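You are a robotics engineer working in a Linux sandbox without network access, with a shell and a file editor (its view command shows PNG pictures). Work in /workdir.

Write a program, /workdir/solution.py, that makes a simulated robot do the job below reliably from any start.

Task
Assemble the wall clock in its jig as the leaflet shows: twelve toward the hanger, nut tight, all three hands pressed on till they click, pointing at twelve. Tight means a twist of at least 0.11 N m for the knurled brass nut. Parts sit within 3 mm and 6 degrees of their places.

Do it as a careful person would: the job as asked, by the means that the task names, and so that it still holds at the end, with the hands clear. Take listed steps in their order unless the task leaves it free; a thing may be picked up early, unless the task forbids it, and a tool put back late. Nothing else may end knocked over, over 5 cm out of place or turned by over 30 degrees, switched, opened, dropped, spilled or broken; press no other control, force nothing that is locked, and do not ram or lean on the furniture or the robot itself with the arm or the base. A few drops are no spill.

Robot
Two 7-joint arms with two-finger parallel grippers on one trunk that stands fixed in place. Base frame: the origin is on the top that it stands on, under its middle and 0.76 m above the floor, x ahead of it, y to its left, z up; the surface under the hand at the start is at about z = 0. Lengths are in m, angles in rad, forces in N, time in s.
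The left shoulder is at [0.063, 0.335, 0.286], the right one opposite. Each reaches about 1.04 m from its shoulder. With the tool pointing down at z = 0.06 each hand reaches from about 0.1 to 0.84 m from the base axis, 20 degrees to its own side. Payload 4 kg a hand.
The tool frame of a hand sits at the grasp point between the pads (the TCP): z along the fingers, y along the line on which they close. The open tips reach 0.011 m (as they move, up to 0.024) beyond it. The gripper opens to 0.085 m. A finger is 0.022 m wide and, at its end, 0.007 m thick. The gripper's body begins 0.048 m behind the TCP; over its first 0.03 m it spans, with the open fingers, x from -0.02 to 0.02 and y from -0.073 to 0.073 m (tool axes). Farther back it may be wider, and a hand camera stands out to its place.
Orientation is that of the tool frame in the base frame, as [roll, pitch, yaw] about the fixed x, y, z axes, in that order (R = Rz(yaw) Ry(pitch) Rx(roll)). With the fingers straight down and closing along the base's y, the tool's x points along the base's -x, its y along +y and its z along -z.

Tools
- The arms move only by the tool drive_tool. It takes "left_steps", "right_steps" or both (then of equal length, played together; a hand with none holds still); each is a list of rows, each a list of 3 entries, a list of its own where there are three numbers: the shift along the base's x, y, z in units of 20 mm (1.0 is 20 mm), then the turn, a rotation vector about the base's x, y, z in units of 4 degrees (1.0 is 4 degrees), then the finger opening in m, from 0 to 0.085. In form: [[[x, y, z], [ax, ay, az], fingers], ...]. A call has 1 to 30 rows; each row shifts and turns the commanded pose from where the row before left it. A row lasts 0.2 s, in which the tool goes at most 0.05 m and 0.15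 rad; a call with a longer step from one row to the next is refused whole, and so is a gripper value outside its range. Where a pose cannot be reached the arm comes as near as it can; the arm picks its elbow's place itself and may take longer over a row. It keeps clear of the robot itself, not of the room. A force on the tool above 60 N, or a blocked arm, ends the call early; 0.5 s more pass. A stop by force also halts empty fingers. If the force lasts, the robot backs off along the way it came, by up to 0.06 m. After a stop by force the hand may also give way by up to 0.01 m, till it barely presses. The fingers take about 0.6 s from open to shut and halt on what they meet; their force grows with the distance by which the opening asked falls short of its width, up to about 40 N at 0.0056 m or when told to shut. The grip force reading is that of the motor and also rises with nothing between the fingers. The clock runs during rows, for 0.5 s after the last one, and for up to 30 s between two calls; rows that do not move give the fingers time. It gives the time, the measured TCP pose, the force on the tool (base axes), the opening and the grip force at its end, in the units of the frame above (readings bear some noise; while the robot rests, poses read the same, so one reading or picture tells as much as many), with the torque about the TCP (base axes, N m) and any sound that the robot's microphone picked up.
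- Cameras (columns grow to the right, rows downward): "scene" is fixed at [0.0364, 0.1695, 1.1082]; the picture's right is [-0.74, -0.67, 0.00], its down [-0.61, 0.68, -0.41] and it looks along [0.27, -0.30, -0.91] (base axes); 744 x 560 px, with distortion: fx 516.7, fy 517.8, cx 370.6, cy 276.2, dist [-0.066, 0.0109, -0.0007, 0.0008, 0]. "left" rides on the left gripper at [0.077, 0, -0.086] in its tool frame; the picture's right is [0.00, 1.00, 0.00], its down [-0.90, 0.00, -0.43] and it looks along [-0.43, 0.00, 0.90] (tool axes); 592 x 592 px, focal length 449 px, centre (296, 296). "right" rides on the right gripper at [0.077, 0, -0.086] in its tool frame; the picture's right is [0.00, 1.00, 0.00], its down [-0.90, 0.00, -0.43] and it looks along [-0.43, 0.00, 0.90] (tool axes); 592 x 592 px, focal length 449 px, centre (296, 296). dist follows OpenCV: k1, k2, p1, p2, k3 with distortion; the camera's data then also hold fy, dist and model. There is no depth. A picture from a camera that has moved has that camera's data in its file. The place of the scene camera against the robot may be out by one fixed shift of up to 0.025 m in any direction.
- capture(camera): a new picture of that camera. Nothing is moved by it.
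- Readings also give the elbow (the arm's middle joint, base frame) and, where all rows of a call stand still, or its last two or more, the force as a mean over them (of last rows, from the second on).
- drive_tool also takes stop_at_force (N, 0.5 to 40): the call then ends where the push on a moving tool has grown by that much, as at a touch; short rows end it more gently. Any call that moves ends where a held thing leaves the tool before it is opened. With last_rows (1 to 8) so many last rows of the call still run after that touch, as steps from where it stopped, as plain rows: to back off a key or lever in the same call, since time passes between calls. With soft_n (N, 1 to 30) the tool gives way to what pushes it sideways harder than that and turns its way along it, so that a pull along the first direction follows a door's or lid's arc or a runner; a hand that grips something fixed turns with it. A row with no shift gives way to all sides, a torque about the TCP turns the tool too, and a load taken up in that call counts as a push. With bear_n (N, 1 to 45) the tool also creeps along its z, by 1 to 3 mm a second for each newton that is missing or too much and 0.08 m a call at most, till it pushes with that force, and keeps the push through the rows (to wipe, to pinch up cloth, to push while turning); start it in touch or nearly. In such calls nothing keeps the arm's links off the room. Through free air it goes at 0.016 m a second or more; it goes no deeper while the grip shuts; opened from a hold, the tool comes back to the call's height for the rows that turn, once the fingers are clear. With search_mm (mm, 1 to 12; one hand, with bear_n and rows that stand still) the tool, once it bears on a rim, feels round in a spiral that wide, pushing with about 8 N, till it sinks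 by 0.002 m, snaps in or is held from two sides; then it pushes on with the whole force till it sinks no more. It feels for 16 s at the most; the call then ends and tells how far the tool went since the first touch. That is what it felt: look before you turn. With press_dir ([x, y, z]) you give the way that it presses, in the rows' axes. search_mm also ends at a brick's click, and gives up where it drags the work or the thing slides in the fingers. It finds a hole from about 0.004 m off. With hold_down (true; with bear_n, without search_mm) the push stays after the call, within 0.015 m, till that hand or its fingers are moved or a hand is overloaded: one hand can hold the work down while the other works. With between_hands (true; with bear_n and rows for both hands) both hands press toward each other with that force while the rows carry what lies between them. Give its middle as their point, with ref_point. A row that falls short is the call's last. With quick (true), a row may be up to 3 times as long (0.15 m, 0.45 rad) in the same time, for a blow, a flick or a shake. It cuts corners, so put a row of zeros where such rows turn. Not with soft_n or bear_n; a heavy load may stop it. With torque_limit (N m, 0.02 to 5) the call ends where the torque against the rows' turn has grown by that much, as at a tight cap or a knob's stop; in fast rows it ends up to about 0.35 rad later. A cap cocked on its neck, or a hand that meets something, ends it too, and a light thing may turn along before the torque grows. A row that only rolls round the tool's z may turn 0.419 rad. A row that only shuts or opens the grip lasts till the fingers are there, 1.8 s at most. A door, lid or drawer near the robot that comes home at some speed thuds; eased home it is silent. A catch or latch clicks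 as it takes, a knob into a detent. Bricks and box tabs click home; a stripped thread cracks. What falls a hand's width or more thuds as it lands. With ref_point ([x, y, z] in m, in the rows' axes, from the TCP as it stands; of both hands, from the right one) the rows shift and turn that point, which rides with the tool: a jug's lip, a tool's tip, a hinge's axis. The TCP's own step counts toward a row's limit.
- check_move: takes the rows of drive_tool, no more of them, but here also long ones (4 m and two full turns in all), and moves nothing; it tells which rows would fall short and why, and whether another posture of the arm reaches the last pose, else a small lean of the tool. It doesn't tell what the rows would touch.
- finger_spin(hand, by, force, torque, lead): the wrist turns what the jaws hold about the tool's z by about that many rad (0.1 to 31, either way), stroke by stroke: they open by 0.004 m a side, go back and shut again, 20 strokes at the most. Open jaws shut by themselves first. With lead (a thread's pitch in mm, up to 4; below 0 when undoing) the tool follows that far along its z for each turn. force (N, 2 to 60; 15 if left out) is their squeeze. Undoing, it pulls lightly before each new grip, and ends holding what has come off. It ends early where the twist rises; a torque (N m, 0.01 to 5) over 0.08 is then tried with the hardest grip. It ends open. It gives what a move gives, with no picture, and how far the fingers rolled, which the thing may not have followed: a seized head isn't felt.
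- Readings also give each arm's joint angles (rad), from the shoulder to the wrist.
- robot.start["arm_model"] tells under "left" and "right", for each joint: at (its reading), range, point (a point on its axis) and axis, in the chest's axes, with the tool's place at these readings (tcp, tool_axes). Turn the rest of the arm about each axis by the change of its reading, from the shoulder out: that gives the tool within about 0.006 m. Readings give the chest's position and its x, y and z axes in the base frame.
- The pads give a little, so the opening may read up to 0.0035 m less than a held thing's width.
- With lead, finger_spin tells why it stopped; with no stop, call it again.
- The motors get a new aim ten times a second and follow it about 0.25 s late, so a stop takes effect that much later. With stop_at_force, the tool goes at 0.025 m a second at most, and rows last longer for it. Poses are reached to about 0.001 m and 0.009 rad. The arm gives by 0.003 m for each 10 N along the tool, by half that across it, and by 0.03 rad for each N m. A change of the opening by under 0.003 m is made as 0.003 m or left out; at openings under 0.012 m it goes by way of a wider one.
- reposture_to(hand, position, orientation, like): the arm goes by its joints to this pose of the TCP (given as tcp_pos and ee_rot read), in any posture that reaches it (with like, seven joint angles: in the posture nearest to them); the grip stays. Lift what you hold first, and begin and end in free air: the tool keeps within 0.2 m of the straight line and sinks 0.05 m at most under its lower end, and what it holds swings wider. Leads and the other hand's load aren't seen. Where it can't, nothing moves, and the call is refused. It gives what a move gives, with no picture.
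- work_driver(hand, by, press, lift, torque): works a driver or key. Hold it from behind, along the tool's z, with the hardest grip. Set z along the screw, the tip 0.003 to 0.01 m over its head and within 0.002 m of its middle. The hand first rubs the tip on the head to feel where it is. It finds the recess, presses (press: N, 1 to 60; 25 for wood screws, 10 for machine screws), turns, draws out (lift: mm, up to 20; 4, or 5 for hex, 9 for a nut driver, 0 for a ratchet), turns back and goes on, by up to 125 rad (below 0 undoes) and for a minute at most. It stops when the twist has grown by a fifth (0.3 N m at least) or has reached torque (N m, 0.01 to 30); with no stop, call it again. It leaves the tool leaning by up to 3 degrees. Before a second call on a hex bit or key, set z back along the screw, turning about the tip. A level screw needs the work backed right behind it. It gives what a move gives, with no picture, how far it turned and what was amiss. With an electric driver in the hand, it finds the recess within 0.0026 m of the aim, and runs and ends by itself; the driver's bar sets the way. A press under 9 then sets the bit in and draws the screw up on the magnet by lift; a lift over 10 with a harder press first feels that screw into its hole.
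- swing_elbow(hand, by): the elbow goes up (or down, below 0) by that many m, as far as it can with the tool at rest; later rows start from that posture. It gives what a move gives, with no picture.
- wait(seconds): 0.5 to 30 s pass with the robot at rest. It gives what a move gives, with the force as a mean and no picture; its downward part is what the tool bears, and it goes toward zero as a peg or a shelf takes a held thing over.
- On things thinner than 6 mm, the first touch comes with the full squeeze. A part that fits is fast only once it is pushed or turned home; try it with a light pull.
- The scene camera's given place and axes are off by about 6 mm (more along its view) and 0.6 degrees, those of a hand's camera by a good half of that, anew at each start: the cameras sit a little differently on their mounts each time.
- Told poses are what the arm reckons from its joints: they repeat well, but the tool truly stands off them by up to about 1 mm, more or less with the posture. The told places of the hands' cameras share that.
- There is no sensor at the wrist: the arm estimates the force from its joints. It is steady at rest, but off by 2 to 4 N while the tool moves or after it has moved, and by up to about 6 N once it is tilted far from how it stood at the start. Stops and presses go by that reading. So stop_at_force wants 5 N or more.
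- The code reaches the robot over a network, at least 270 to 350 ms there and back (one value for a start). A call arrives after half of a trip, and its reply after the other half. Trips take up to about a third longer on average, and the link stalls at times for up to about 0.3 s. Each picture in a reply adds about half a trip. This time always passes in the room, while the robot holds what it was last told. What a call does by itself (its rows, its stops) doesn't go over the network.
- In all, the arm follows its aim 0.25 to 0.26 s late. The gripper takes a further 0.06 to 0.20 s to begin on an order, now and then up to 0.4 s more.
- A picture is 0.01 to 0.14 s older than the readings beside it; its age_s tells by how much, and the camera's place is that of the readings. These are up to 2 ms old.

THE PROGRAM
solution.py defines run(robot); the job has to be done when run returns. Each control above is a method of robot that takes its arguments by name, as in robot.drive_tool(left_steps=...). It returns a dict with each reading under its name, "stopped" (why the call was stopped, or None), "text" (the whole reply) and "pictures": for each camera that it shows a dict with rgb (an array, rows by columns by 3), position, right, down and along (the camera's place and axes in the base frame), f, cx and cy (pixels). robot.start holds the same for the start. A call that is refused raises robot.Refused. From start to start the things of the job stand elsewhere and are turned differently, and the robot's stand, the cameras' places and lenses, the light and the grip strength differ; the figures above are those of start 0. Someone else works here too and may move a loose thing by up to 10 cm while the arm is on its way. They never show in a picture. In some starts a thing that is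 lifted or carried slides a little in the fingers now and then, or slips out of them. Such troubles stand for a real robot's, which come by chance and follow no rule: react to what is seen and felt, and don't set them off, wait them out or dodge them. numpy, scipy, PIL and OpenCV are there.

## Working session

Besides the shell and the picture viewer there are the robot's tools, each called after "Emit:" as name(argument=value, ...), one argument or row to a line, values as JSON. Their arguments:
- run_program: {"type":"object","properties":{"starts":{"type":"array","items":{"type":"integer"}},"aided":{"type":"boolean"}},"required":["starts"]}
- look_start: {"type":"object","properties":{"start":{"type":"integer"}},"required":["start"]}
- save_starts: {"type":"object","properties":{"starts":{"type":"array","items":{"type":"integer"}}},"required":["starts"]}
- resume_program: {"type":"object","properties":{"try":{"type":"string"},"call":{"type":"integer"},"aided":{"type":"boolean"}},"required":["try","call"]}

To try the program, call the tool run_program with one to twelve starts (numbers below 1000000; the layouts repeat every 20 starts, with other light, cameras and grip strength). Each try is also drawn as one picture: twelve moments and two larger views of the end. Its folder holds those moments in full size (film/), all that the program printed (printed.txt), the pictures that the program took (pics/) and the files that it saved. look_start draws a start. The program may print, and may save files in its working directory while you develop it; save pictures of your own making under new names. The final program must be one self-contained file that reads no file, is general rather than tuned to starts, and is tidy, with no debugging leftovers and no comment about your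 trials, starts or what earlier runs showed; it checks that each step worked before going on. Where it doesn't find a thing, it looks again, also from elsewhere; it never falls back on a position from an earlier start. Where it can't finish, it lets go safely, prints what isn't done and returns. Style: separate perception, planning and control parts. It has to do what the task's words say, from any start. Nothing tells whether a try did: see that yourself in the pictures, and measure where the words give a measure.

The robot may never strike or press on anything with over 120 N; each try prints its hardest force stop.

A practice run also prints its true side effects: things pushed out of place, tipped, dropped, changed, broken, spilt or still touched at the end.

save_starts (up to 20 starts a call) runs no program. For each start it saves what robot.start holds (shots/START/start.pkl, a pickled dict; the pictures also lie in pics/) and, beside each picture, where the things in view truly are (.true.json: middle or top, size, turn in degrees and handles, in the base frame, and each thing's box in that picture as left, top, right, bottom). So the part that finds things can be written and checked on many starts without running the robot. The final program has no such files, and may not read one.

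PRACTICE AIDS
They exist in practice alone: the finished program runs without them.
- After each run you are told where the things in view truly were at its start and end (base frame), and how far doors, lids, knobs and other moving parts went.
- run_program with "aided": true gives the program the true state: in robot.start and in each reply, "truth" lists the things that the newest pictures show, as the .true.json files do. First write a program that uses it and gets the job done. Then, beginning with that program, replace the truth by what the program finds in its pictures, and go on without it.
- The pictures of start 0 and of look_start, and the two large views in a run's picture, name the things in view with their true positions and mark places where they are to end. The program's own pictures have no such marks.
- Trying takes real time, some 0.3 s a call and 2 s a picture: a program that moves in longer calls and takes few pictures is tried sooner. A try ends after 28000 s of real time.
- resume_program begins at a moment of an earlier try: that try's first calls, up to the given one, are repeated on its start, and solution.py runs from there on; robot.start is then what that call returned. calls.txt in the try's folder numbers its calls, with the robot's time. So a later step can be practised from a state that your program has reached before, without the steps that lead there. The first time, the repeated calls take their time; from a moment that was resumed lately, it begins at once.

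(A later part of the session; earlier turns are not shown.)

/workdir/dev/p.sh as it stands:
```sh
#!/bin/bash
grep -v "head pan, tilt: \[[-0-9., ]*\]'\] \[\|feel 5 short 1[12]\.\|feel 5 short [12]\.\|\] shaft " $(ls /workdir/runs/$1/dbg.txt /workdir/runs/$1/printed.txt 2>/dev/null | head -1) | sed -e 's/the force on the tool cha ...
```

```bash
cd /workdir; cat runs/035_start705/printed.txt | tail -20; sed -n '/^\[866/,/^\[889/p' runs/035_start705/dbg.txt | cut -c1-250; sed -n 296,312p runs/035_start705/calls.txt; for r in runs/035_start7* runs/024_start3*; do echo "== $r"; grep -h "finger_spin\|at its end\|dial skew" $r/dbg.txt | sed -e 's/the twist at the wrist rose to the torque asked for/TW/; s/left hand out of reach, approached as far as the arm can//; s/(1 is at the shoulder)//; s/  */ /g' | cut -c1-170 | head -9; done
```

```text
The clock is assembled.
[866 c298 p77] shaft 304.85 130.93
[866 c298 p77]  confirm minute hand 2 [304.4 130.6  81.8] t[0. 1.] h-7.2 0.57 
[870 c301 p78]  confirm minute hand 3 [304.4 130.6  81.7] t[0. 1.] h-7.3 0.56 
[877 c305 p78]   !! drive_tool None ['heard: pop'] [0.3036, 0.1298, 0.1061] 0.0143 
[889 c311 p80] shaft 304.85 130.93
296 862.1 s capture
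297 866.3 s drive_tool
298 866.6 s capture
299 869.1 s drive_tool
300 870.6 s drive_tool
301 871.0 s capture
302 872.6 s drive_tool
303 874.5 s drive_tool
304 876.1 s drive_tool
305 877.7 s drive_tool
306 879.1 s drive_tool
307 880.6 s drive_tool
308 884.5 s drive_tool
309 884.8 s capture
310 889.1 s drive_tool
311 889.5 s capture
312 893.9 s drive_tool
== runs/035_start700
[135 c73 p24] dial skew 2.2 
[280 c121 p36] !! drive_tool None [': row 6 (row 6: joint 6, 7 at its end ; short by 0.001 m and 0.052 rad)'] [0.3044, 0.0796, 0.0947] 0.0313 
[404 c127 p36] !! drive_tool None [': row 7 (row 7: joint 6, 7 at its end ; short by 0.001 m and 0.122 rad)'] [0.3029, 0.0799, 0.0935] 0.031 
[423 c128 p36] !! finger_spin TW ['fingers rolled: 0.157', 'strokes: 2'] [0.3039, 0.08, 0.0934] 0.031 [ 0. 1.4 -1.8 2.1 1.3 1.7 1.3]
[440 c131 p36] !! finger_spin TW ['fingers rolled: 0.035', 'strokes: 2'] [0.305, 0.0779, 0.0936] 0.0295 [-0. 1.2 -1.6 2.1 1.2 1.4 -0.5]
[454 c134 p36] !! finger_spin TW ['fingers rolled: 0.035', 'strokes: 2'] [0.3052, 0.0798, 0.0932] 0.0295 [-0. 1.1 -1.6 2.1 1.2 1.4 -0.5]
== runs/035_start701
[135 c74 p25] dial skew 2.3 
[283 c123 p37] !! drive_tool None [': row 6 (row 6: joint 6, 7 at its end ; short by 0.001 m and 0.052 rad)'] [0.3034, 0.1306, 0.0939] 0.0312 
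[420 c130 p37] !! finger_spin TW ['fingers rolled: 0.314', 'strokes: 2'] [0.3041, 0.1305, 0.0936] 0.0308 [ 0.2 0.5 -0.6 2.2 0.5 0.6 0.6]
[435 c133 p37] !! finger_spin TW ['fingers rolled: 0.14', 'strokes: 2'] [0.3039, 0.1299, 0.0938] 0.03 [ 0.3 0.5 -0.5 2.2 0.4 0.6 0.4]
[450 c136 p37] !! finger_spin TW ['fingers rolled: 0.384', 'strokes: 2'] [0.3039, 0.1303, 0.0937] 0.0308 [ 0.2 0.5 -0.6 2.2 0.5 0.6 0.6]
[466 c143 p39] dial skew -1.6 
[506 c165 p46] dial skew -2.6 
== runs/035_start702
[138 c74 p24] dial skew 2.2 
[335 c124 p36] !! drive_tool None [': row 8 (row 8: joint 6, 7 at its end ; short by 0.001 m and 0.07 rad)'] [0.2543, 0.129, 0.095] 0.0308 
[418 c128 p36] !! finger_spin TW ['fingers rolled: 0.297', 'strokes: 2'] [0.2555, 0.131, 0.0941] 0.0308 [ 0.1 0.5 -0.9 2.3 0.7 0.6 0.2]
[432 c131 p36] !! finger_spin TW ['fingers rolled: 0.017', 'strokes: 2'] [0.255, 0.1306, 0.0935] 0.0308 [ 0.2 0.5 -0.8 2.3 0.6 0.6 0. ]
[446 c134 p36] !! finger_spin TW ['fingers rolled: 0.035', 'strokes: 2'] [0.2549, 0.1305, 0.0928] 0.03 [ 0.2 0.5 -0.8 2.3 0.6 0.6 -0. ]
[463 c141 p38] dial skew -1.0 
[580 c201 p54] dial skew -1.9 
== runs/035_start703
[137 c74 p24] dial skew 2.4 
[314 c139 p42] !! drive_tool None [': row 8 (row 8: joint 6, 7 at its end ; short by 0.001 m and 0.087 rad)'] [0.2535, 0.0815, 0.094] 0.0312 
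[436 c145 p42] !! drive_tool None [': row 8 (row 8: joint 6, 7 at its end ; short by 0.001 m and 0.105 rad)'] [0.2548, 0.0805, 0.0932] 0.0308 
[457 c146 p42] !! finger_spin TW ['fingers rolled: 0.209', 'strokes: 2'] [0.2554, 0.0799, 0.0925] 0.0299 [ 0. 1.2 -1.7 2.2 1.2 1.4 0.6]
[474 c149 p42] !! finger_spin TW ['fingers rolled: 0.384', 'strokes: 2'] [0.2552, 0.0802, 0.0933] 0.0308 [ 0. 1.1 -1.5 2.2 1.2 1.2 -0.3]
[490 c152 p42] !! finger_spin TW ['fingers rolled: 0.384', 'strokes: 2'] [0.2548, 0.0793, 0.0936] 0.0308 [ 0. 1. -1.5 2.2 1.2 1.2 -0.3]
[509 c159 p44] dial skew 1.4 
[565 c188 p52] dial skew 0.5 
== runs/035_start704
[142 c74 p24] dial skew 1.7 
[428 c140 p41] !! drive_tool None [': row 8 (row 8: joint 6, 7 at its end ; short by 0.001 m and 0.07 rad)'] [0.2549, 0.1301, 0.0941] 0.0328 
[449 c141 p41] !! finger_spin TW ['fingers rolled: 0.157', 'strokes: 2'] [0.2549, 0.1303, 0.094] 0.0308 [-0.1 1.2 -1.7 2.3 1.2 1.4 0.6]
[465 c144 p41] !! finger_spin TW ['fingers rolled: 0.035', 'strokes: 2'] [0.2548, 0.1306, 0.0926] 0.0296 [-0.1 0.9 -1.5 2.3 1.1 1.1 -0.6]
[478 c147 p41] !! finger_spin TW ['fingers rolled: 0.035', 'strokes: 2'] [0.2548, 0.1305, 0.0936] 0.0296 [-0.1 0.9 -1.5 2.3 1.1 1.1 -0.5]
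[533 c172 p49] dial skew -0.0 
== runs/035_start705
[147 c80 p25] !! drive_tool None [': row 23 (row 23: joint 1 at its end ; short by 0.003 m and 0.017 rad)'] [0.309, 0.0618, 0.1285] 0.0065 
[149 c82 p26] !! drive_tool None [': row 3 (row 3: joint 1 at its end ; short by 0.004 m and 0.0 rad)'] [0.3102, 0.0618, 0.1225] 0.0065 
[232 c116 p35] dial skew 2.0 
[412 c180 p52] !! drive_tool None [': row 7 (row 7: joint 6, 7 at its end ; short by 0.001 m and 0.122 rad)'] [0.3024, 0.1305, 0.0933] 0.0309 
[534 c186 p52] !! drive_tool None [': row 6 (row 6: joint 6, 7 at its end ; short by 0.001 m and 0.052 rad)'] [0.3033, 0.1315, 0.0937] 0.0309 
[557 c187 p52] !! finger_spin TW ['fingers rolled: 0.489', 'strokes: 2'] [0.3049, 0.1309, 0.0939] 0.0309 [-0.2 1.1 -1.5 2.2 1.2 1.2 -0.2]
[572 c190 p52] !! finger_spin TW ['fingers rolled: 0.314', 'strokes: 2'] [0.3046, 0.1295, 0.0931] 0.0309 [-0.2 1. -1.5 2.2 1.2 1.2 -0.1]
[588 c193 p52] !! finger_spin TW ['fingers rolled: 0.419', 'strokes: 2'] [0.3048, 0.1303, 0.0932] 0.0309 [-0.2 1. -1.5 2.2 1.2 1.2 -0. ]
[607 c200 p54] dial skew 0.3 
== runs/035_start706
[139 c75 p24] dial skew 1.9 
[413 c133 p37] !! finger_spin TW ['fingers rolled: 0.035', 'strokes: 2'] [0.255, 0.131, 0.0935] 0.0308 [ 0.3 0.4 -0.6 2.3 0.4 0.5 0.5]
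[426 c136 p37] !! finger_spin TW ['fingers rolled: 0.035', 'strokes: 2'] [0.2551, 0.1299, 0.0937] 0.0308 [ 0.4 0.4 -0.5 2.3 0.4 0.5 0.3]
[440 c139 p37] !! finger_spin TW ['fingers rolled: 0.035', 'strokes: 2'] [0.255, 0.13, 0.0932] 0.0297 [ 0.4 0.4 -0.5 2.3 0.4 0.5 0.3]
== runs/035_start707
[153 c79 p25] dial skew 2.1 
[312 c134 p39] !! drive_tool None [': row 8 (row 8: joint 6, 7 at its end ; short by 0.001 m and 0.07 rad)'] [0.2545, 0.1305, 0.0948] 0.0309 
[435 c140 p39] !! drive_tool None [': row 8 (row 8: joint 6, 7 at its end ; short by 0.001 m and 0.07 rad)'] [0.2545, 0.1302, 0.0926] 0.0309 
[453 c141 p39] !! finger_spin TW ['fingers rolled: 0.175', 'strokes: 2'] [0.2544, 0.1306, 0.0926] 0.0309 [-0. 1.4 -1.9 2.3 1.2 1.6 1.6]
[471 c144 p39] !! finger_spin TW ['fingers rolled: 0.035', 'strokes: 2'] [0.2549, 0.1319, 0.0924] 0.0309 [-0.1 1. -1.5 2.3 1.1 1.1 -0.6]
[485 c147 p39] !! finger_spin TW ['fingers rolled: 0.035', 'strokes: 2'] [0.2551, 0.1302, 0.0936] 0.0297 [-0.1 1. -1.5 2.3 1.1 1.1 -0.6]
[505 c154 p41] dial skew 1.2 
[599 c201 p55] dial skew 0.1 
== runs/035_start708
[142 c74 p24] dial skew 2.1 
[287 c122 p36] !! drive_tool None [': row 8 (row 8: joint 6, 7 at its end ; short by 0.001 m and 0.07 rad)'] [0.2557, 0.1295, 0.0949] 0.0313 
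[411 c128 p36] !! drive_tool None [': row 8 (row 8: joint 6, 7 at its end ; short by 0.001 m and 0.07 rad)'] [0.2548, 0.1303, 0.0945] 0.0309 
[431 c129 p36] !! finger_spin TW ['fingers rolled: 0.192', 'strokes: 2'] [0.255, 0.1302, 0.0944] 0.0309 [-0.1 1.2 -1.7 2.3 1.2 1.4 0.6]
[447 c132 p36] !! finger_spin TW ['fingers rolled: 0.035', 'strokes: 2'] [0.2554, 0.1297, 0.0931] 0.0304 [-0.1 0.9 -1.5 2.3 1.1 1.1 -0.6]
[461 c135 p36] !! finger_spin TW ['fingers rolled: 0.035', 'strokes: 2'] [0.2555, 0.1281, 0.0937] 0.03 [-0.1 0.9 -1.5 2.3 1.1 1.1 -0.6]
[517 c161 p44] dial skew 1.3 
== runs/035_start709
[154 c78 p25] dial skew 2.2 
[430 c132 p37] !! finger_spin TW ['fingers rolled: 0.314', 'strokes: 2'] [0.2556, 0.1294, 0.0928] 0.03 [ 0.3 0.4 -0.6 2.3 0.5 0.5 0.5]
[446 c135 p37] !! finger_spin TW ['fingers rolled: 0.419', 'strokes: 2'] [0.2556, 0.1298, 0.0938] 0.0307 [ 0.3 0.4 -0.6 2.3 0.5 0.5 0.6]
[462 c138 p37] !! finger_spin TW ['fingers rolled: 0.384', 'strokes: 2'] [0.2553, 0.1295, 0.0934] 0.0307 [ 0.3 0.4 -0.6 2.3 0.5 0.5 0.6]
[479 c145 p39] dial skew 3.8 
== runs/035_start710
[135 c73 p24] dial skew 2.4 
[278 c120 p36] !! drive_tool None [': row 6 (row 6: joint 6, 7 at its end ; short by 0.001 m and 0.052 rad)'] [0.3042, 0.0808, 0.0941] 0.0308 
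[346 c121 p36] !! finger_spin TW ['fingers rolled: 10.769', 'strokes: 6'] [0.304, 0.0799, 0.0911] 0.0308 [ 0.1 0.7 -1.1 2.1 0.9 0.9 0.8]
[356 c124 p36] !! finger_spin None ['fingers rolled: 0.593', 'strokes: 1'] [0.3042, 0.0797, 0.0929] 0.0308 [ 0.2 0.6 -0.9 2.1 0.7 0.7 0.5]
[412 c129 p36] !! drive_tool None [': row 6 (row 6: joint 6, 7 at its end ; short by 0.001 m and 0.052 rad)'] [0.3035, 0.0801, 0.0946] 0.0328 
[437 c130 p36] !! finger_spin TW ['fingers rolled: 1.257', 'strokes: 3'] [0.3049, 0.08, 0.0924] 0.0296 [-0. 1.4 -1.8 2.1 1.3 1.6 1.8]
[455 c133 p36] !! finger_spin TW ['fingers rolled: 0.035', 'strokes: 2'] [0.3044, 0.0804, 0.0945] 0.0308 [-0. 1. -1.5 2.1 1.1 1.2 -0.4]
[469 c136 p36] !! finger_spin TW ['fingers rolled: 0.035', 'strokes: 2'] [0.3045, 0.08, 0.0933] 0.0299 [-0. 1. -1.4 2.1 1.1 1.2 -0.4]
[489 c143 p38] dial skew -8.7 
== runs/035_start711
[138 c75 p25] dial skew 2.3 
[303 c133 p39] !! drive_tool None [': row 7 (row 7: joint 6, 7 at its end ; short by 0.001 m and 0.122 rad)'] [0.3022, 0.1303, 0.0939] 0.0311 
[424 c139 p39] !! drive_tool None [': row 6 (row 6: joint 6, 7 at its end ; short by 0.001 m and 0.052 rad)'] [0.304, 0.1303, 0.0941] 0.0307 
[446 c140 p39] !! finger_spin TW ['fingers rolled: 0.559', 'strokes: 2'] [0.3052, 0.1301, 0.093] 0.0307 [-0.2 1.3 -1.8 2.2 1.3 1.6 1.3]
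[464 c143 p39] !! finger_spin TW ['fingers rolled: 0.419', 'strokes: 2'] [0.305, 0.13, 0.0933] 0.0307 [-0.2 1.1 -1.6 2.2 1.2 1.3 -0. ]
[478 c146 p39] !! finger_spin TW ['fingers rolled: 0.035', 'strokes: 2'] [0.3049, 0.13, 0.0937] 0.03 [-0.2 1. -1.5 2.2 1.1 1.2 -0.4]
[499 c153 p41] dial skew 0.7 
[708 c258 p68] dial skew -0.4 
== runs/024_start312
[295 c124 p37] !! drive_tool None [': row 8 (row 8: joint 6, 7 at its end ; short by 0.001 m and 0.087 rad)'] [0.2538, 0.0814, 0.0949] 0.0307 
[419 c130 p37] !! drive_tool None [': row 8 (row 8: joint 6, 7 at its end ; short by 0.001 m and 0.087 rad)'] [0.2545, 0.0802, 0.0933] 0.0307 
[439 c131 p37] !! finger_spin TW ['fingers rolled: 0.209', 'strokes: 2'] [0.2549, 0.0799, 0.093] 0.0299 [ 0.1 1.3 -1.7 2.2 1.2 1.5 0.8]
[455 c134 p37] !! finger_spin TW ['fingers rolled: 0.035', 'strokes: 2'] [0.2552, 0.0802, 0.0936] 0.0296 [ 0. 1. -1.5 2.2 1.1 1.2 -0.6]
[469 c137 p37] !! finger_spin TW ['fingers rolled: 0.035', 'strokes: 2'] [0.2548, 0.08, 0.093] 0.0307 [ 0. 1. -1.5 2.2 1.1 1.2 -0.6]
== runs/024_start313
[340 c122 p36] !! drive_tool None [': row 6 (row 6: joint 6, 7 at its end ; short by 0.002 m and 0.07 rad)'] [0.3016, 0.0315, 0.094] 0.0312 
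[429 c126 p36] !! finger_spin TW ['fingers rolled: 0.297', 'strokes: 2'] [0.3043, 0.0306, 0.0935] 0.0308 [ 0.5 0.6 -0.6 2. 0.5 0.7 0.5]
[445 c129 p36] !! finger_spin TW ['fingers rolled: 0.367', 'strokes: 2'] [0.3044, 0.0307, 0.0932] 0.0308 [ 0.5 0.6 -0.6 2. 0.5 0.7 0.5]
[460 c132 p36] !! finger_spin TW ['fingers rolled: 0.035', 'strokes: 2'] [0.3044, 0.0303, 0.0933] 0.0304 [ 0.5 0.6 -0.5 2. 0.4 0.7 0.3]
== runs/024_start314
[359 c125 p37] !! drive_tool None [': row 8 (row 8: joint 6, 7 at its end ; short by 0.001 m and 0.052 rad)'] [0.2537, 0.1303, 0.0934] 0.0312 
[442 c129 p37] !! finger_spin TW ['fingers rolled: 0.209', 'strokes: 2'] [0.255, 0.1299, 0.0938] 0.0307 [ 0.1 0.5 -0.9 2.3 0.7 0.6 0.2]
[457 c132 p37] !! finger_spin TW ['fingers rolled: 0.454', 'strokes: 2'] [0.2546, 0.1309, 0.0936] 0.0307 [ 0.1 0.5 -0.9 2.3 0.7 0.6 0.3]
[474 c135 p37] !! finger_spin TW ['fingers rolled: 0.419', 'strokes: 2'] [0.2546, 0.1294, 0.0937] 0.0307 [ 0.1 0.5 -0.9 2.3 0.7 0.6 0.3]
== runs/024_start315
[351 c144 p46] !! drive_tool None [': row 7 (row 7: joint 6, 7 at its end ; short by 0.001 m and 0.122 rad)'] [0.3028, 0.1305, 0.0943] 0.0312 
[473 c150 p46] !! drive_tool None [': row 7 (row 7: joint 6, 7 at its end ; short by 0.001 m and 0.122 rad)'] [0.3028, 0.1306, 0.0943] 0.0312 
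[493 c151 p46] !! finger_spin TW ['fingers rolled: 0.035', 'strokes: 2'] [0.3038, 0.1293, 0.0939] 0.0308 [-0.2 1.2 -1.7 2.2 1.2 1.4 0.3]
[508 c154 p46] !! finger_spin TW ['fingers rolled: 0.035', 'strokes: 2'] [0.305, 0.1296, 0.0931] 0.0308 [-0.2 1. -1.5 2.2 1.2 1.2 -0.5]
[522 c157 p46] !! finger_spin TW ['fingers rolled: 0.035', 'strokes: 2'] [0.3046, 0.1299, 0.093] 0.0308 [-0.2 1. -1.5 2.2 1.2 1.2 -0.4]
== runs/024_start316
[347 c124 p36] !! drive_tool None [': row 8 (row 8: joint 6, 7 at its end ; short by 0.001 m and 0.07 rad)'] [0.2539, 0.1294, 0.0948] 0.0307 
[429 c128 p36] !! finger_spin TW ['fingers rolled: 0.209', 'strokes: 2'] [0.255, 0.1296, 0.0945] 0.0307 [ 0.1 0.5 -0.9 2.3 0.7 0.6 0.2]
[443 c131 p36] !! finger_spin TW ['fingers rolled: 0.035', 'strokes: 2'] [0.2552, 0.1306, 0.0935] 0.0307 [ 0.2 0.5 -0.8 2.3 0.6 0.6 0. ]
[457 c134 p36] !! finger_spin TW ['fingers rolled: 0.035', 'strokes: 2'] [0.2549, 0.1295, 0.0943] 0.0307 [ 0.2 0.5 -0.8 2.3 0.6 0.6 0. ]
== runs/024_start317
[353 c134 p38] !! drive_tool None [': row 8 (row 8: joint 6, 7 at its end ; short by 0.001 m and 0.07 rad)'] [0.2542, 0.1297, 0.0956] 0.0312 
[436 c138 p38] !! finger_spin TW ['fingers rolled: 0.209', 'strokes: 2'] [0.2555, 0.1295, 0.0947] 0.0308 [ 0.1 0.5 -0.9 2.3 0.7 0.6 0.2]
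[450 c141 p38] !! finger_spin TW ['fingers rolled: 0.035', 'strokes: 2'] [0.2555, 0.1298, 0.0937] 0.0308 [ 0.2 0.5 -0.8 2.3 0.6 0.6 -0. ]
[464 c144 p38] !! finger_spin TW ['fingers rolled: 0.035', 'strokes: 2'] [0.2554, 0.13, 0.0936] 0.03 [ 0.2 0.5 -0.8 2.3 0.6 0.6 0. ]
== runs/024_start318
[394 c129 p37] !! drive_tool None [': row 8 (row 8: joint 6, 7 at its end ; short by 0.001 m and 0.07 rad)'] [0.2535, 0.1301, 0.0923] 0.0308 
[416 c130 p37] !! finger_spin TW ['fingers rolled: 0.297', 'strokes: 2'] [0.2541, 0.1296, 0.0931] 0.0308 [-0.1 1.2 -1.7 2.3 1.2 1.4 0.6]
[432 c133 p37] !! finger_spin TW ['fingers rolled: 0.035', 'strokes: 2'] [0.255, 0.1301, 0.0929] 0.03 [-0.1 0.9 -1.5 2.3 1.1 1.1 -0.6]
[446 c136 p37] !! finger_spin TW ['fingers rolled: 0.035', 'strokes: 2'] [0.2548, 0.13, 0.0937] 0.0296 [-0.1 0.9 -1.5 2.3 1.1 1.1 -0.6]
== runs/024_start319
[348 c124 p36] !! drive_tool None [': row 8 (row 8: joint 6, 7 at its end ; short by 0.001 m and 0.07 rad)'] [0.2543, 0.1297, 0.0945] 0.0307 
[430 c128 p36] !! finger_spin TW ['fingers rolled: 0.192', 'strokes: 2'] [0.2549, 0.1292, 0.096] 0.0295 [ 0.1 0.5 -0.9 2.3 0.7 0.6 0.2]
[445 c131 p36] !! finger_spin TW ['fingers rolled: 0.035', 'strokes: 2'] [0.2553, 0.1293, 0.0945] 0.0295 [ 0.2 0.5 -0.8 2.3 0.6 0.6 0. ]
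[458 c134 p36] !! finger_spin TW ['fingers rolled: 0.035', 'strokes: 2'] [0.2551, 0.129, 0.0941] 0.0295 [ 0.2 0.5 -0.8 2.3 0.6 0.6 0. ]
== runs/024_start320
[424 c131 p37] !! finger_spin TW ['fingers rolled: 0.314', 'strokes: 2'] [0.3048, 0.0788, 0.0947] 0.0307 [ 0.4 0.5 -0.5 2.1 0.4 0.6 0.6]
[438 c134 p37] !! finger_spin TW ['fingers rolled: 0.035', 'strokes: 2'] [0.305, 0.0789, 0.0932] 0.0307 [ 0.5 0.5 -0.4 2.1 0.4 0.6 0.4]
[452 c137 p37] !! finger_spin TW ['fingers rolled: 0.035', 'strokes: 2'] [0.305, 0.0792, 0.0932] 0.0296 [ 0.5 0.5 -0.4 2.1 0.3 0.6 0.4]
[494 c149 p39] !! finger_spin None ['fingers rolled: -3.142', 'strokes: 2'] [0.3047, 0.0817, 0.0942] 0.0307 [ 1.3 0.5 0.7 2.1 -0.6 0.7 -2. ]
[573 c174 p44] !! finger_spin TW ['fingers rolled: 2.653', 'strokes: 3'] [0.3049, 0.0799, 0.0945] 0.0296 [ 0.4 0.5 -0.5 2.1 0.4 0.6 2.1]
[589 c177 p44] !! finger_spin TW ['fingers rolled: 0.035', 'strokes: 2'] [0.3047, 0.0795, 0.0929] 0.0307 [ 0.8 0.4 0. 2.1 -0. 0.6 0.7]
[603 c180 p44] !! finger_spin TW ['fingers rolled: 0.035', 'strokes: 2'] [0.3047, 0.0795, 0.0935] 0.0296 [ 0.8 0.4 -0. 2.1 0. 0.6 0.7]
== runs/024_start321
[353 c126 p37] !! drive_tool None [': row 6 (row 6: joint 6, 7 at its end ; short by 0.001 m and 0.052 rad)'] [0.3047, 0.1293, 0.095] 0.0308 
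[436 c130 p37] !! finger_spin TW ['fingers rolled: 0.14', 'strokes: 2'] [0.3048, 0.1299, 0.0941] 0.0304 [ 0.1 0.5 -0.8 2.2 0.7 0.7 0.3]
[450 c133 p37] !! finger_spin TW ['fingers rolled: 0.035', 'strokes: 2'] [0.3048, 0.1283, 0.0932] 0.0308 [ 0.1 0.5 -0.8 2.2 0.6 0.6 0.1]
[464 c136 p37] !! finger_spin TW ['fingers rolled: 0.035', 'strokes: 2'] [0.3047, 0.1294, 0.0934] 0.0296 [ 0.1 0.5 -0.8 2.2 0.6 0.6 0.2]
== runs/024_start322
[346 c124 p36] !! drive_tool None [': row 8 (row 8: joint 6, 7 at its end ; short by 0.001 m and 0.07 rad)'] [0.2549, 0.1297, 0.096] 0.0308 
[428 c128 p36] !! finger_spin TW ['fingers rolled: 0.192', 'strokes: 2'] [0.2548, 0.1299, 0.0953] 0.0308 [ 0.1 0.5 -0.9 2.3 0.7 0.6 0.2]
[442 c131 p36] !! finger_spin TW ['fingers rolled: 0.035', 'strokes: 2'] [0.2549, 0.1299, 0.0935] 0.03 [ 0.2 0.5 -0.8 2.3 0.7 0.6 0. ]
[456 c134 p36] !! finger_spin TW ['fingers rolled: 0.035', 'strokes: 2'] [0.2549, 0.1296, 0.0932] 0.0308 [ 0.2 0.5 -0.8 2.3 0.6 0.6 0. ]
== runs/024_start323
[298 c123 p36] !! drive_tool None [': row 8 (row 8: joint 6, 7 at its end ; short by 0.001 m and 0.087 rad)'] [0.2537, 0.0815, 0.0946] 0.0314 
[421 c129 p36] !! drive_tool None [': row 8 (row 8: joint 6, 7 at its end ; short by 0.001 m and 0.087 rad)'] [0.2525, 0.0806, 0.0936] 0.0307 
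[442 c130 p36] !! finger_spin TW ['fingers rolled: 0.192', 'strokes: 2'] [0.2529, 0.0795, 0.0941] 0.03 [ 0. 1.2 -1.7 2.2 1.2 1.4 0.6]
[459 c133 p36] !! finger_spin TW ['fingers rolled: 0.419', 'strokes: 2'] [0.2546, 0.0801, 0.0939] 0.0307 [ 0. 1. -1.5 2.2 1.2 1.2 -0.3]
[475 c136 p36] !! finger_spin TW ['fingers rolled: 0.419', 'strokes: 2'] [0.2545, 0.0797, 0.0932] 0.0307 [ 0. 1. -1.5 2.2 1.2 1.2 -0.2]
```

```bash
cd /workdir; cat dev/mk.sh; ls dev; cat dev/dbg*.py 2>/dev/null | head -150
```

```text
#!/bin/bash
cd /workdir
if [ "$1" = final ]; then cat src/*.py > solution.py; else cat src/*.py dev/tail.py $@ dev/hooks.py > solution.py; fi
python -m py_compile solution.py && wc -l solution.py
aid1.py
aid2.py
aid3.py
aid4.py
ba0.py
ba1.py
base.py
base2.py
cal_test.py
calls.py
data.py
e1.py
e2.py
ed.py
flips.pkl
geo.py
geo2.py
hooks.py
insp.pkl
mk.sh
mkinsp.py
mont.py
mount1_cam.npy
mount1_tcp.npy
p.sh
raw.pkl
replay.py
skel.py
src_021
src_024
src_031
t1.py
t10.py
t11.py
t12.py
t13.py
t14.py
t15.py
t16.py
t17.py
t18.py
t19.py
t2.py
t20.py
t21.py
t22.out
t22.py
t23.py
t24.py
t25.py
t26.py
t3.py
t4.py
t5.py
t6.py
t7.py
t8.py
t9.py
tail.py
x1.py
x2.py
x3.py
x_common.py
x_drop.py
x_flip.py
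x_mix.py
x_washer.py
```

```bash
cd /workdir; cat dev/replay.py dev/data.py dev/hooks.py dev/tail.py; ls runs/035_start710/pics | head -100 | tr '\n' ' '; ls runs/035_start710/film
```

```text
from data import *
class End(Exception): pass
class Fake:
    class Refused(Exception): pass
    def __init__(s,run,upto=None):
        s.start,s.log=pickle.load(open(glob.glob('/workdir/runs/%s/log.pkl'%run)[0],'rb')); s.i=0; s.upto=upto or len(s.log); s.truth={}
    def __getattr__(s,n):
        def f(**kw):
            if s.i>=s.upto or s.log[s.i][0]!=n: raise End('%d %s'%(s.i,n))
            r=dict(s.log[s.i][2]); s.i+=1
            r['pictures']={k:dict(v,rgb=cv2.imdecode(v['rgb'],1)) for k,v in r['pictures'].items()}
            for t in r.get('truth') or []: s.truth[t['name']]=t
            return r
        return f
def replay(run,upto=None,check=False):
    """Re-run the current sources on a recorded try. Returns assembler, views."""
    R=Fake(run,upto); A=S.Assembler(R); V=[]
    old=A.arm.photograph
    def ph(c,d):
        v=old(c,d); v.name='p%d c%d'%(len(V)+1,R.i); v.truth=dict(R.truth); V.append(v); return v
    A.arm.photograph=ph
    try: A.assemble()
    except (End,S.Trouble,S.Setback) as e: print('replay ended:',repr(e))
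    return A,V
def views(run):
    """Calibrated views of a recorded try, whatever the sources now do after the survey."""
    R=Fake(run); A=S.Assembler(R)
    A.arm.ease=lambda: (A.arm.go_home() if any(x[0]=='reposture_to' for x in R.log[R.i:R.i+2]) else None)
    try: A.helper.stow(); A.arm.go_home(); A.eyes.survey()
    except Exception as e: print('survey',repr(e))
    V=[None]; w=85
    for i,(n,kw,r) in enumerate(R.log):
        w=r.get('left_width',w/1000)*1000
        if n=='capture':
            p=r['pictures']['left']; told=shift(*1000*np.array(p['position'])); told[:3,:3]=Rotation.from_matrix(np.c_[p['right'],p['down'],p['along']]).as_matrix()
            V.append((p,shift(z=A.arm.datum)@told@inverse(CAMERA_MOUNT),w,r.get('truth')))
    def get(k):
        p,T,w,t=V[k]; v=View(dict(p,rgb=cv2.imdecode(p['rgb'],1)),T,w,A.eyes.camera); v.name='p%d'%k; v.truth={x['name']:x for x in t or []}; return v
    return A,get
import sys,pickle,glob,numpy as np,cv2,types
sys.path.insert(0,'/workdir/dev')
def build(parts=None):
    return ''.join(open(f).read() for f in sorted(glob.glob('/workdir/src/*.py')))
S=types.ModuleType('S'); sys.modules['S']=S; exec(compile(build(),'sol','exec'),S.__dict__)
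globals().update({k:v for k,v in S.__dict__.items() if not k.startswith('__')})
np.set_printoptions(precision=2,suppress=True,linewidth=250)
import cal_test
np.set_printoptions(precision=1,suppress=True,linewidth=250)
TN={'gasket':'rubber gasket','dial':'berry clock dial','washer':'steel washer','nut':'knurled brass nut','hour hand':'hour hand','minute hand':'minute hand','second hand':'second hand'}
HUB={'hour hand':17.5,'minute hand':28,'second hand':28.5}
def truth_pose(truth,part):
    t=truth.get(TN[part.name])
    if t is None: return None
    a=np.radians(t['yaw']+90); c=np.array(t['centre'][:2])*1000-HUB.get(part.name,0)*np.array([np.cos(a),np.sin(a)])
    return shift(*c,t['foot_top_z'][0]*1000)@turn(z=a)
class Old:
    def __init__(s,run):
        s.L,b=cal_test.load('/workdir/runs/'+run); x=cal_test.calib(s.L,'camb',verbose=False); x[:3]*=1000
        s.cam=Camera(); s.cam.mount=CAMERA_MOUNT@shift(*x[:3])@turn(*x[3:]); s.c={}; s.x=x
        s.B=np.array(s.L[0]['truth']['clock movement']['centre'][:2])*1000-[13,0]
    def rec(s,n): return s.L[n] if isinstance(n,int) else next(d for d in s.L if d['name'][3:]==n)
    def __getitem__(s,n):
        d=s.rec(n)
        if d['name'] not in s.c:
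            C=d['camb'].copy(); C[:3,3]*=1000
            v=View(dict(d['pic'],rgb=cv2.imread(d['file'])[:,:,::-1]),C@inverse(CAMERA_MOUNT),d['w']*1000,s.cam); v.truth=d['truth']; v.name=d['name']; s.c[d['name']]=v
        return s.c[d['name']]
def show(pose): return '%s tilt %s hd %.1f'%(pose[:3,3],np.degrees(np.arctan2(pose[:2,2],pose[2,2])).round(1),np.degrees(heading(pose)))
def draw(v,shape,pose,size=300,half=None,gamma=0.6):
    pts,px,n,w,_=v.trace(shape,pose)
    if len(px)==0: return np.zeros((size,size,3),np.uint8)
    c=(px.min(0)+px.max(0))/2; half=half or (px.max(0)-px.min(0)).max()/2+10; k=size/2/half
    im=cv2.warpAffine((255*(v.rgb[:,:,::-1]/255)**gamma).astype(np.uint8),np.array([[-k,0,size/2+k*c[0]],[0,-k,size/2+k*c[1]]]),(size,size),flags=cv2.INTER_CUBIC)
    st=v.edge_strength(px,n,np.array([-.6,0,.6])).max(1)
    for p,s in zip(px,st): cv2.circle(im,tuple(np.rint((size/2-k*(p-c))*16).astype(int)),14,(0,255,0) if s>0.35 else (255,0,255),-1,cv2.LINE_AA,4)
    cv2.putText(im,getattr(v,'name',''),(2,12),0,0.4,(0,255,255),1)
    return im
def sheet(ims,cols,out='/workdir/view/a.png'):
    ims=list(ims)
    while len(ims)%cols: ims.append(np.zeros_like(ims[0]))
    cv2.imwrite(out,np.vstack([np.hstack(ims[i:i+cols]) for i in range(0,len(ims),cols)]))
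_wrap(Lookout,'survey',lambda r,s:_say('survey mov',_show(s.scene.movement),'board h%.2f'%np.degrees(heading(s.scene.board)),'datum %.2f'%s.arm.datum,'mount',(s.camera.mount-CAMERA_MOUNT)[:3,3],'off',np.mean(s.arm.offsets,0),'cast',s.camera.cast*100))
_wrap(None,'calibrate',lambda r,*a:r[1]>0.1 and _say('calib %.3f'%r[1]))
_wrap(Lookout,'measure_shaft',lambda r,s:(_say('shaft %.2f %.2f'%tuple(s.scene.movement[:2,3])),s.scene.mounted(DIAL) and abs(s.scene.skew(DIAL)-_CTX.get('skew',9))>0.015 and (_CTX.update(skew=s.scene.skew(DIAL)),_say(' dial skew %.1f'%np.degrees(_CTX['skew']),_tr(DIAL)))))
_wrap(None,'plan_drag',lambda r,*a:_say(' drag',r and (r[0][:3,3],round(np.degrees(bearing_and_lean(r[0])[0])),r[1])))
_wrap(Lookout,'confirm',lambda r,s,p,pose,v:_say(' confirm',p.name,len(v),_show(r.pose)+' %.2f'%r.score,_tr(p)) if (r.score<0.45 or s.scene.on_shaft(r.pose) or len(v)>2) else None)
_wrap(Lookout,'inspect',lambda r,s,p,pl:_say(' inspect',p.name,_show(r[0].pose),'%.2f'%r[0].score,_tr(p)))
_wrap(Lookout,'check_held',lambda r,s,p,h:np.linalg.norm(step_between(h,r)*[1,1,1,20,20,20])>0.8 and _say(' held',p.name,step_between(h,r)[:3],np.degrees(step_between(h,r)[3:]),_tr(p)))
_wrap(None,'plan_grasp',lambda r,sc,p,*a:(not r or r.cost>0.5) and _say(' grasp',p.name,r and (r.tool[:3,3],np.degrees(np.hstack(bearing_and_lean(r.tool))),'cost %.1f open %.0f spare %.1f'%(r.cost,r.opening,r.spare),r.site,r.by_faces)))
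_wrap(Arm,'feel',lambda r,s,g,f,*a:r>1 and _say('  feel',f,'short %.1f'%r,'F',s.reply['left_force']))
_wrap(None,'plan_set_down',lambda r,sc,p,h,*a:r is not None and _say(' set down',_show(r@h),np.degrees(np.hstack(bearing_and_lean(r)))))
_run=run
def run(robot):
    try: _run(_Spy(robot))
    except Exception: traceback.print_exc(file=__import__('sys').stdout)
    _say('end cpu %.0f'%time.process_time())
    pickle.dump((dict(robot.start,pictures={}),_LOG),open('log.pkl','wb'))


# ---------------------------------------------------------------- development logging
import pickle, time, traceback
np.set_printoptions(precision=1, suppress=True, linewidth=250)
_TN={'gasket':'rubber gasket','dial':'berry clock dial','washer':'steel washer','nut':'knurled brass nut','hour hand':'hour hand','minute hand':'minute hand','second hand':'second hand'}
_HUB={'hour hand':17.5,'minute hand':28,'second hand':28.5}
_LIMIT=[1700,700]; _LOG=[]; _TRUTH={}; _CTX={'clock':0,'pics':0}
def _show(p): return '%s t%s h%.1f'%(p[:3,3],np.degrees(np.arctan2(p[:2,2],p[2,2])).round(),np.degrees(heading(p)))
import builtins; _DBG=open('dbg.txt','w')
def _say(*a): builtins.print('[%d c%d p%d]'%(_CTX['clock'],len(_LOG),_CTX['pics']),*a,file=_DBG,flush=True)
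def print(*a,**k): _say('>>',*a); builtins.print(*a,**k) if 'again' not in str(a) and 'OK' not in str(a) else None
class _Spy:
    def __init__(s,r): s._r=r; s.start=r.start; s.Refused=r.Refused
    def __getattr__(s,n):
        def f(**kw):
            if _CTX['clock']>_LIMIT[0] or time.process_time()>_LIMIT[1]: raise RuntimeError('out of time')
            r=getattr(s._r,n)(**kw); keep={k:v for k,v in r.items() if k!='pictures'}
            keep['pictures']={k:dict(v,rgb=cv2.imencode('.png',v['rgb'])[1]) for k,v in (r.get('pictures') or {}).items()}
            _CTX['pics']+=len(keep['pictures']); _CTX['clock']=r.get('clock',_CTX['clock']); _LOG.append((n,kw,keep))
            for t in r.get('truth') or []: _TRUTH[t['name']]=t
            if n=='reposture_to' and len(_LOG)>2: _say('  home',kw['hand'])
            if n!='capture':
                ex=[l for l in r['text'].split('\n') if not l.startswith(('left_','right_','chest','clock','left joints','right joints','stopped','head pan'))]
                if n=='finger_spin' and not r['stopped'] and kw['by']>12: pass
                elif ex or (r['stopped'] and 'as much as was asked' not in r['stopped']): _say('  !!',n,r['stopped'],ex,r['left_tcp_pos'],r['left_width'],np.round(r['left_joint angles'],1) if n=='finger_spin' else '')
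            return r
        return f
def _wrap(owner,name,fn):
    old=getattr(owner,name) if owner is not None else globals()[name]
    def new(*a,**k):
        r=old(*a,**k)
        try: fn(r,*a,**k)
        except Exception: traceback.print_exc()
        return r
    setattr(owner,name,new) if owner is not None else globals().__setitem__(name,new)
def _tr(part):
    t=_TRUTH.get(_TN[part.name])
    if not t or 'foot_top_z' not in t: return ''
    a=np.radians(t['yaw']+90); a+=np.pi*(t['tilt']>90); c=np.array(t['centre'][:2])*1000-_HUB.get(part.name,0)*np.array([np.cos(a),np.sin(a)])
    return ' TRUE %s z%.0f h%.0f t%s'%(c,t['foot_top_z'][0]*1000,np.degrees(wrapped(a)),t['tilt'])
000_left.json 000_left.png 000_right.json 000_right.png 000_scene.json 000_scene.png 004_left.json 004_left.png 016_left.json 016_left.png 018_left.json 018_left.png 021_left.json 021_left.png 023_left.json 023_left.png 026_left.json 026_left.png 028_left.json 028_left.png 032_left.json 032_left.png 035_left.json 035_left.png 037_left.json 037_left.png 040_left.json 040_left.png 044_left.json 044_left.png 046_left.json 046_left.png 049_left.json 049_left.png 055_left.json 055_left.png 058_left.json 058_left.png 067_left.json 067_left.png 069_left.json 069_left.png 073_left.json 073_left.png 076_left.json 076_left.png 082_left.json 082_left.png 085_left.json 085_left.png 091_left.json 091_left.png 094_left.json 094_left.png 096_left.json 096_left.png 099_left.json 099_left.png 104_left.json 104_left.png 107_left.json 107_left.png 115_left.json 115_left.png 117_left.json 117_left.png 120_left.json 120_left.png 122_left.json 122_left.png 128_left.json 128_left.png 132_left.json 132_left.png 139_left.json 139_left.png 141_left.json 141_left.png 175_left.json 175_left.png 177_left.json 177_left.png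 189_left.json 189_left.png 191_left.json 191_left.png 194_left.json 194_left.png 205_left.json 205_left.png 207_left.json 207_left.png 210_left.json 210_left.png 212_left.json 212_left.png 214_left.json 214_left.png 216_left.json 216_left.png 00_0s.png
01_36s.png
02_70s.png
03_127s.png
04_186s.png
05_408s.png
06_584s.png
07_806s.png
08_1048s.png
09_1304s.png
10_1528s.png
11_1701s.png
```

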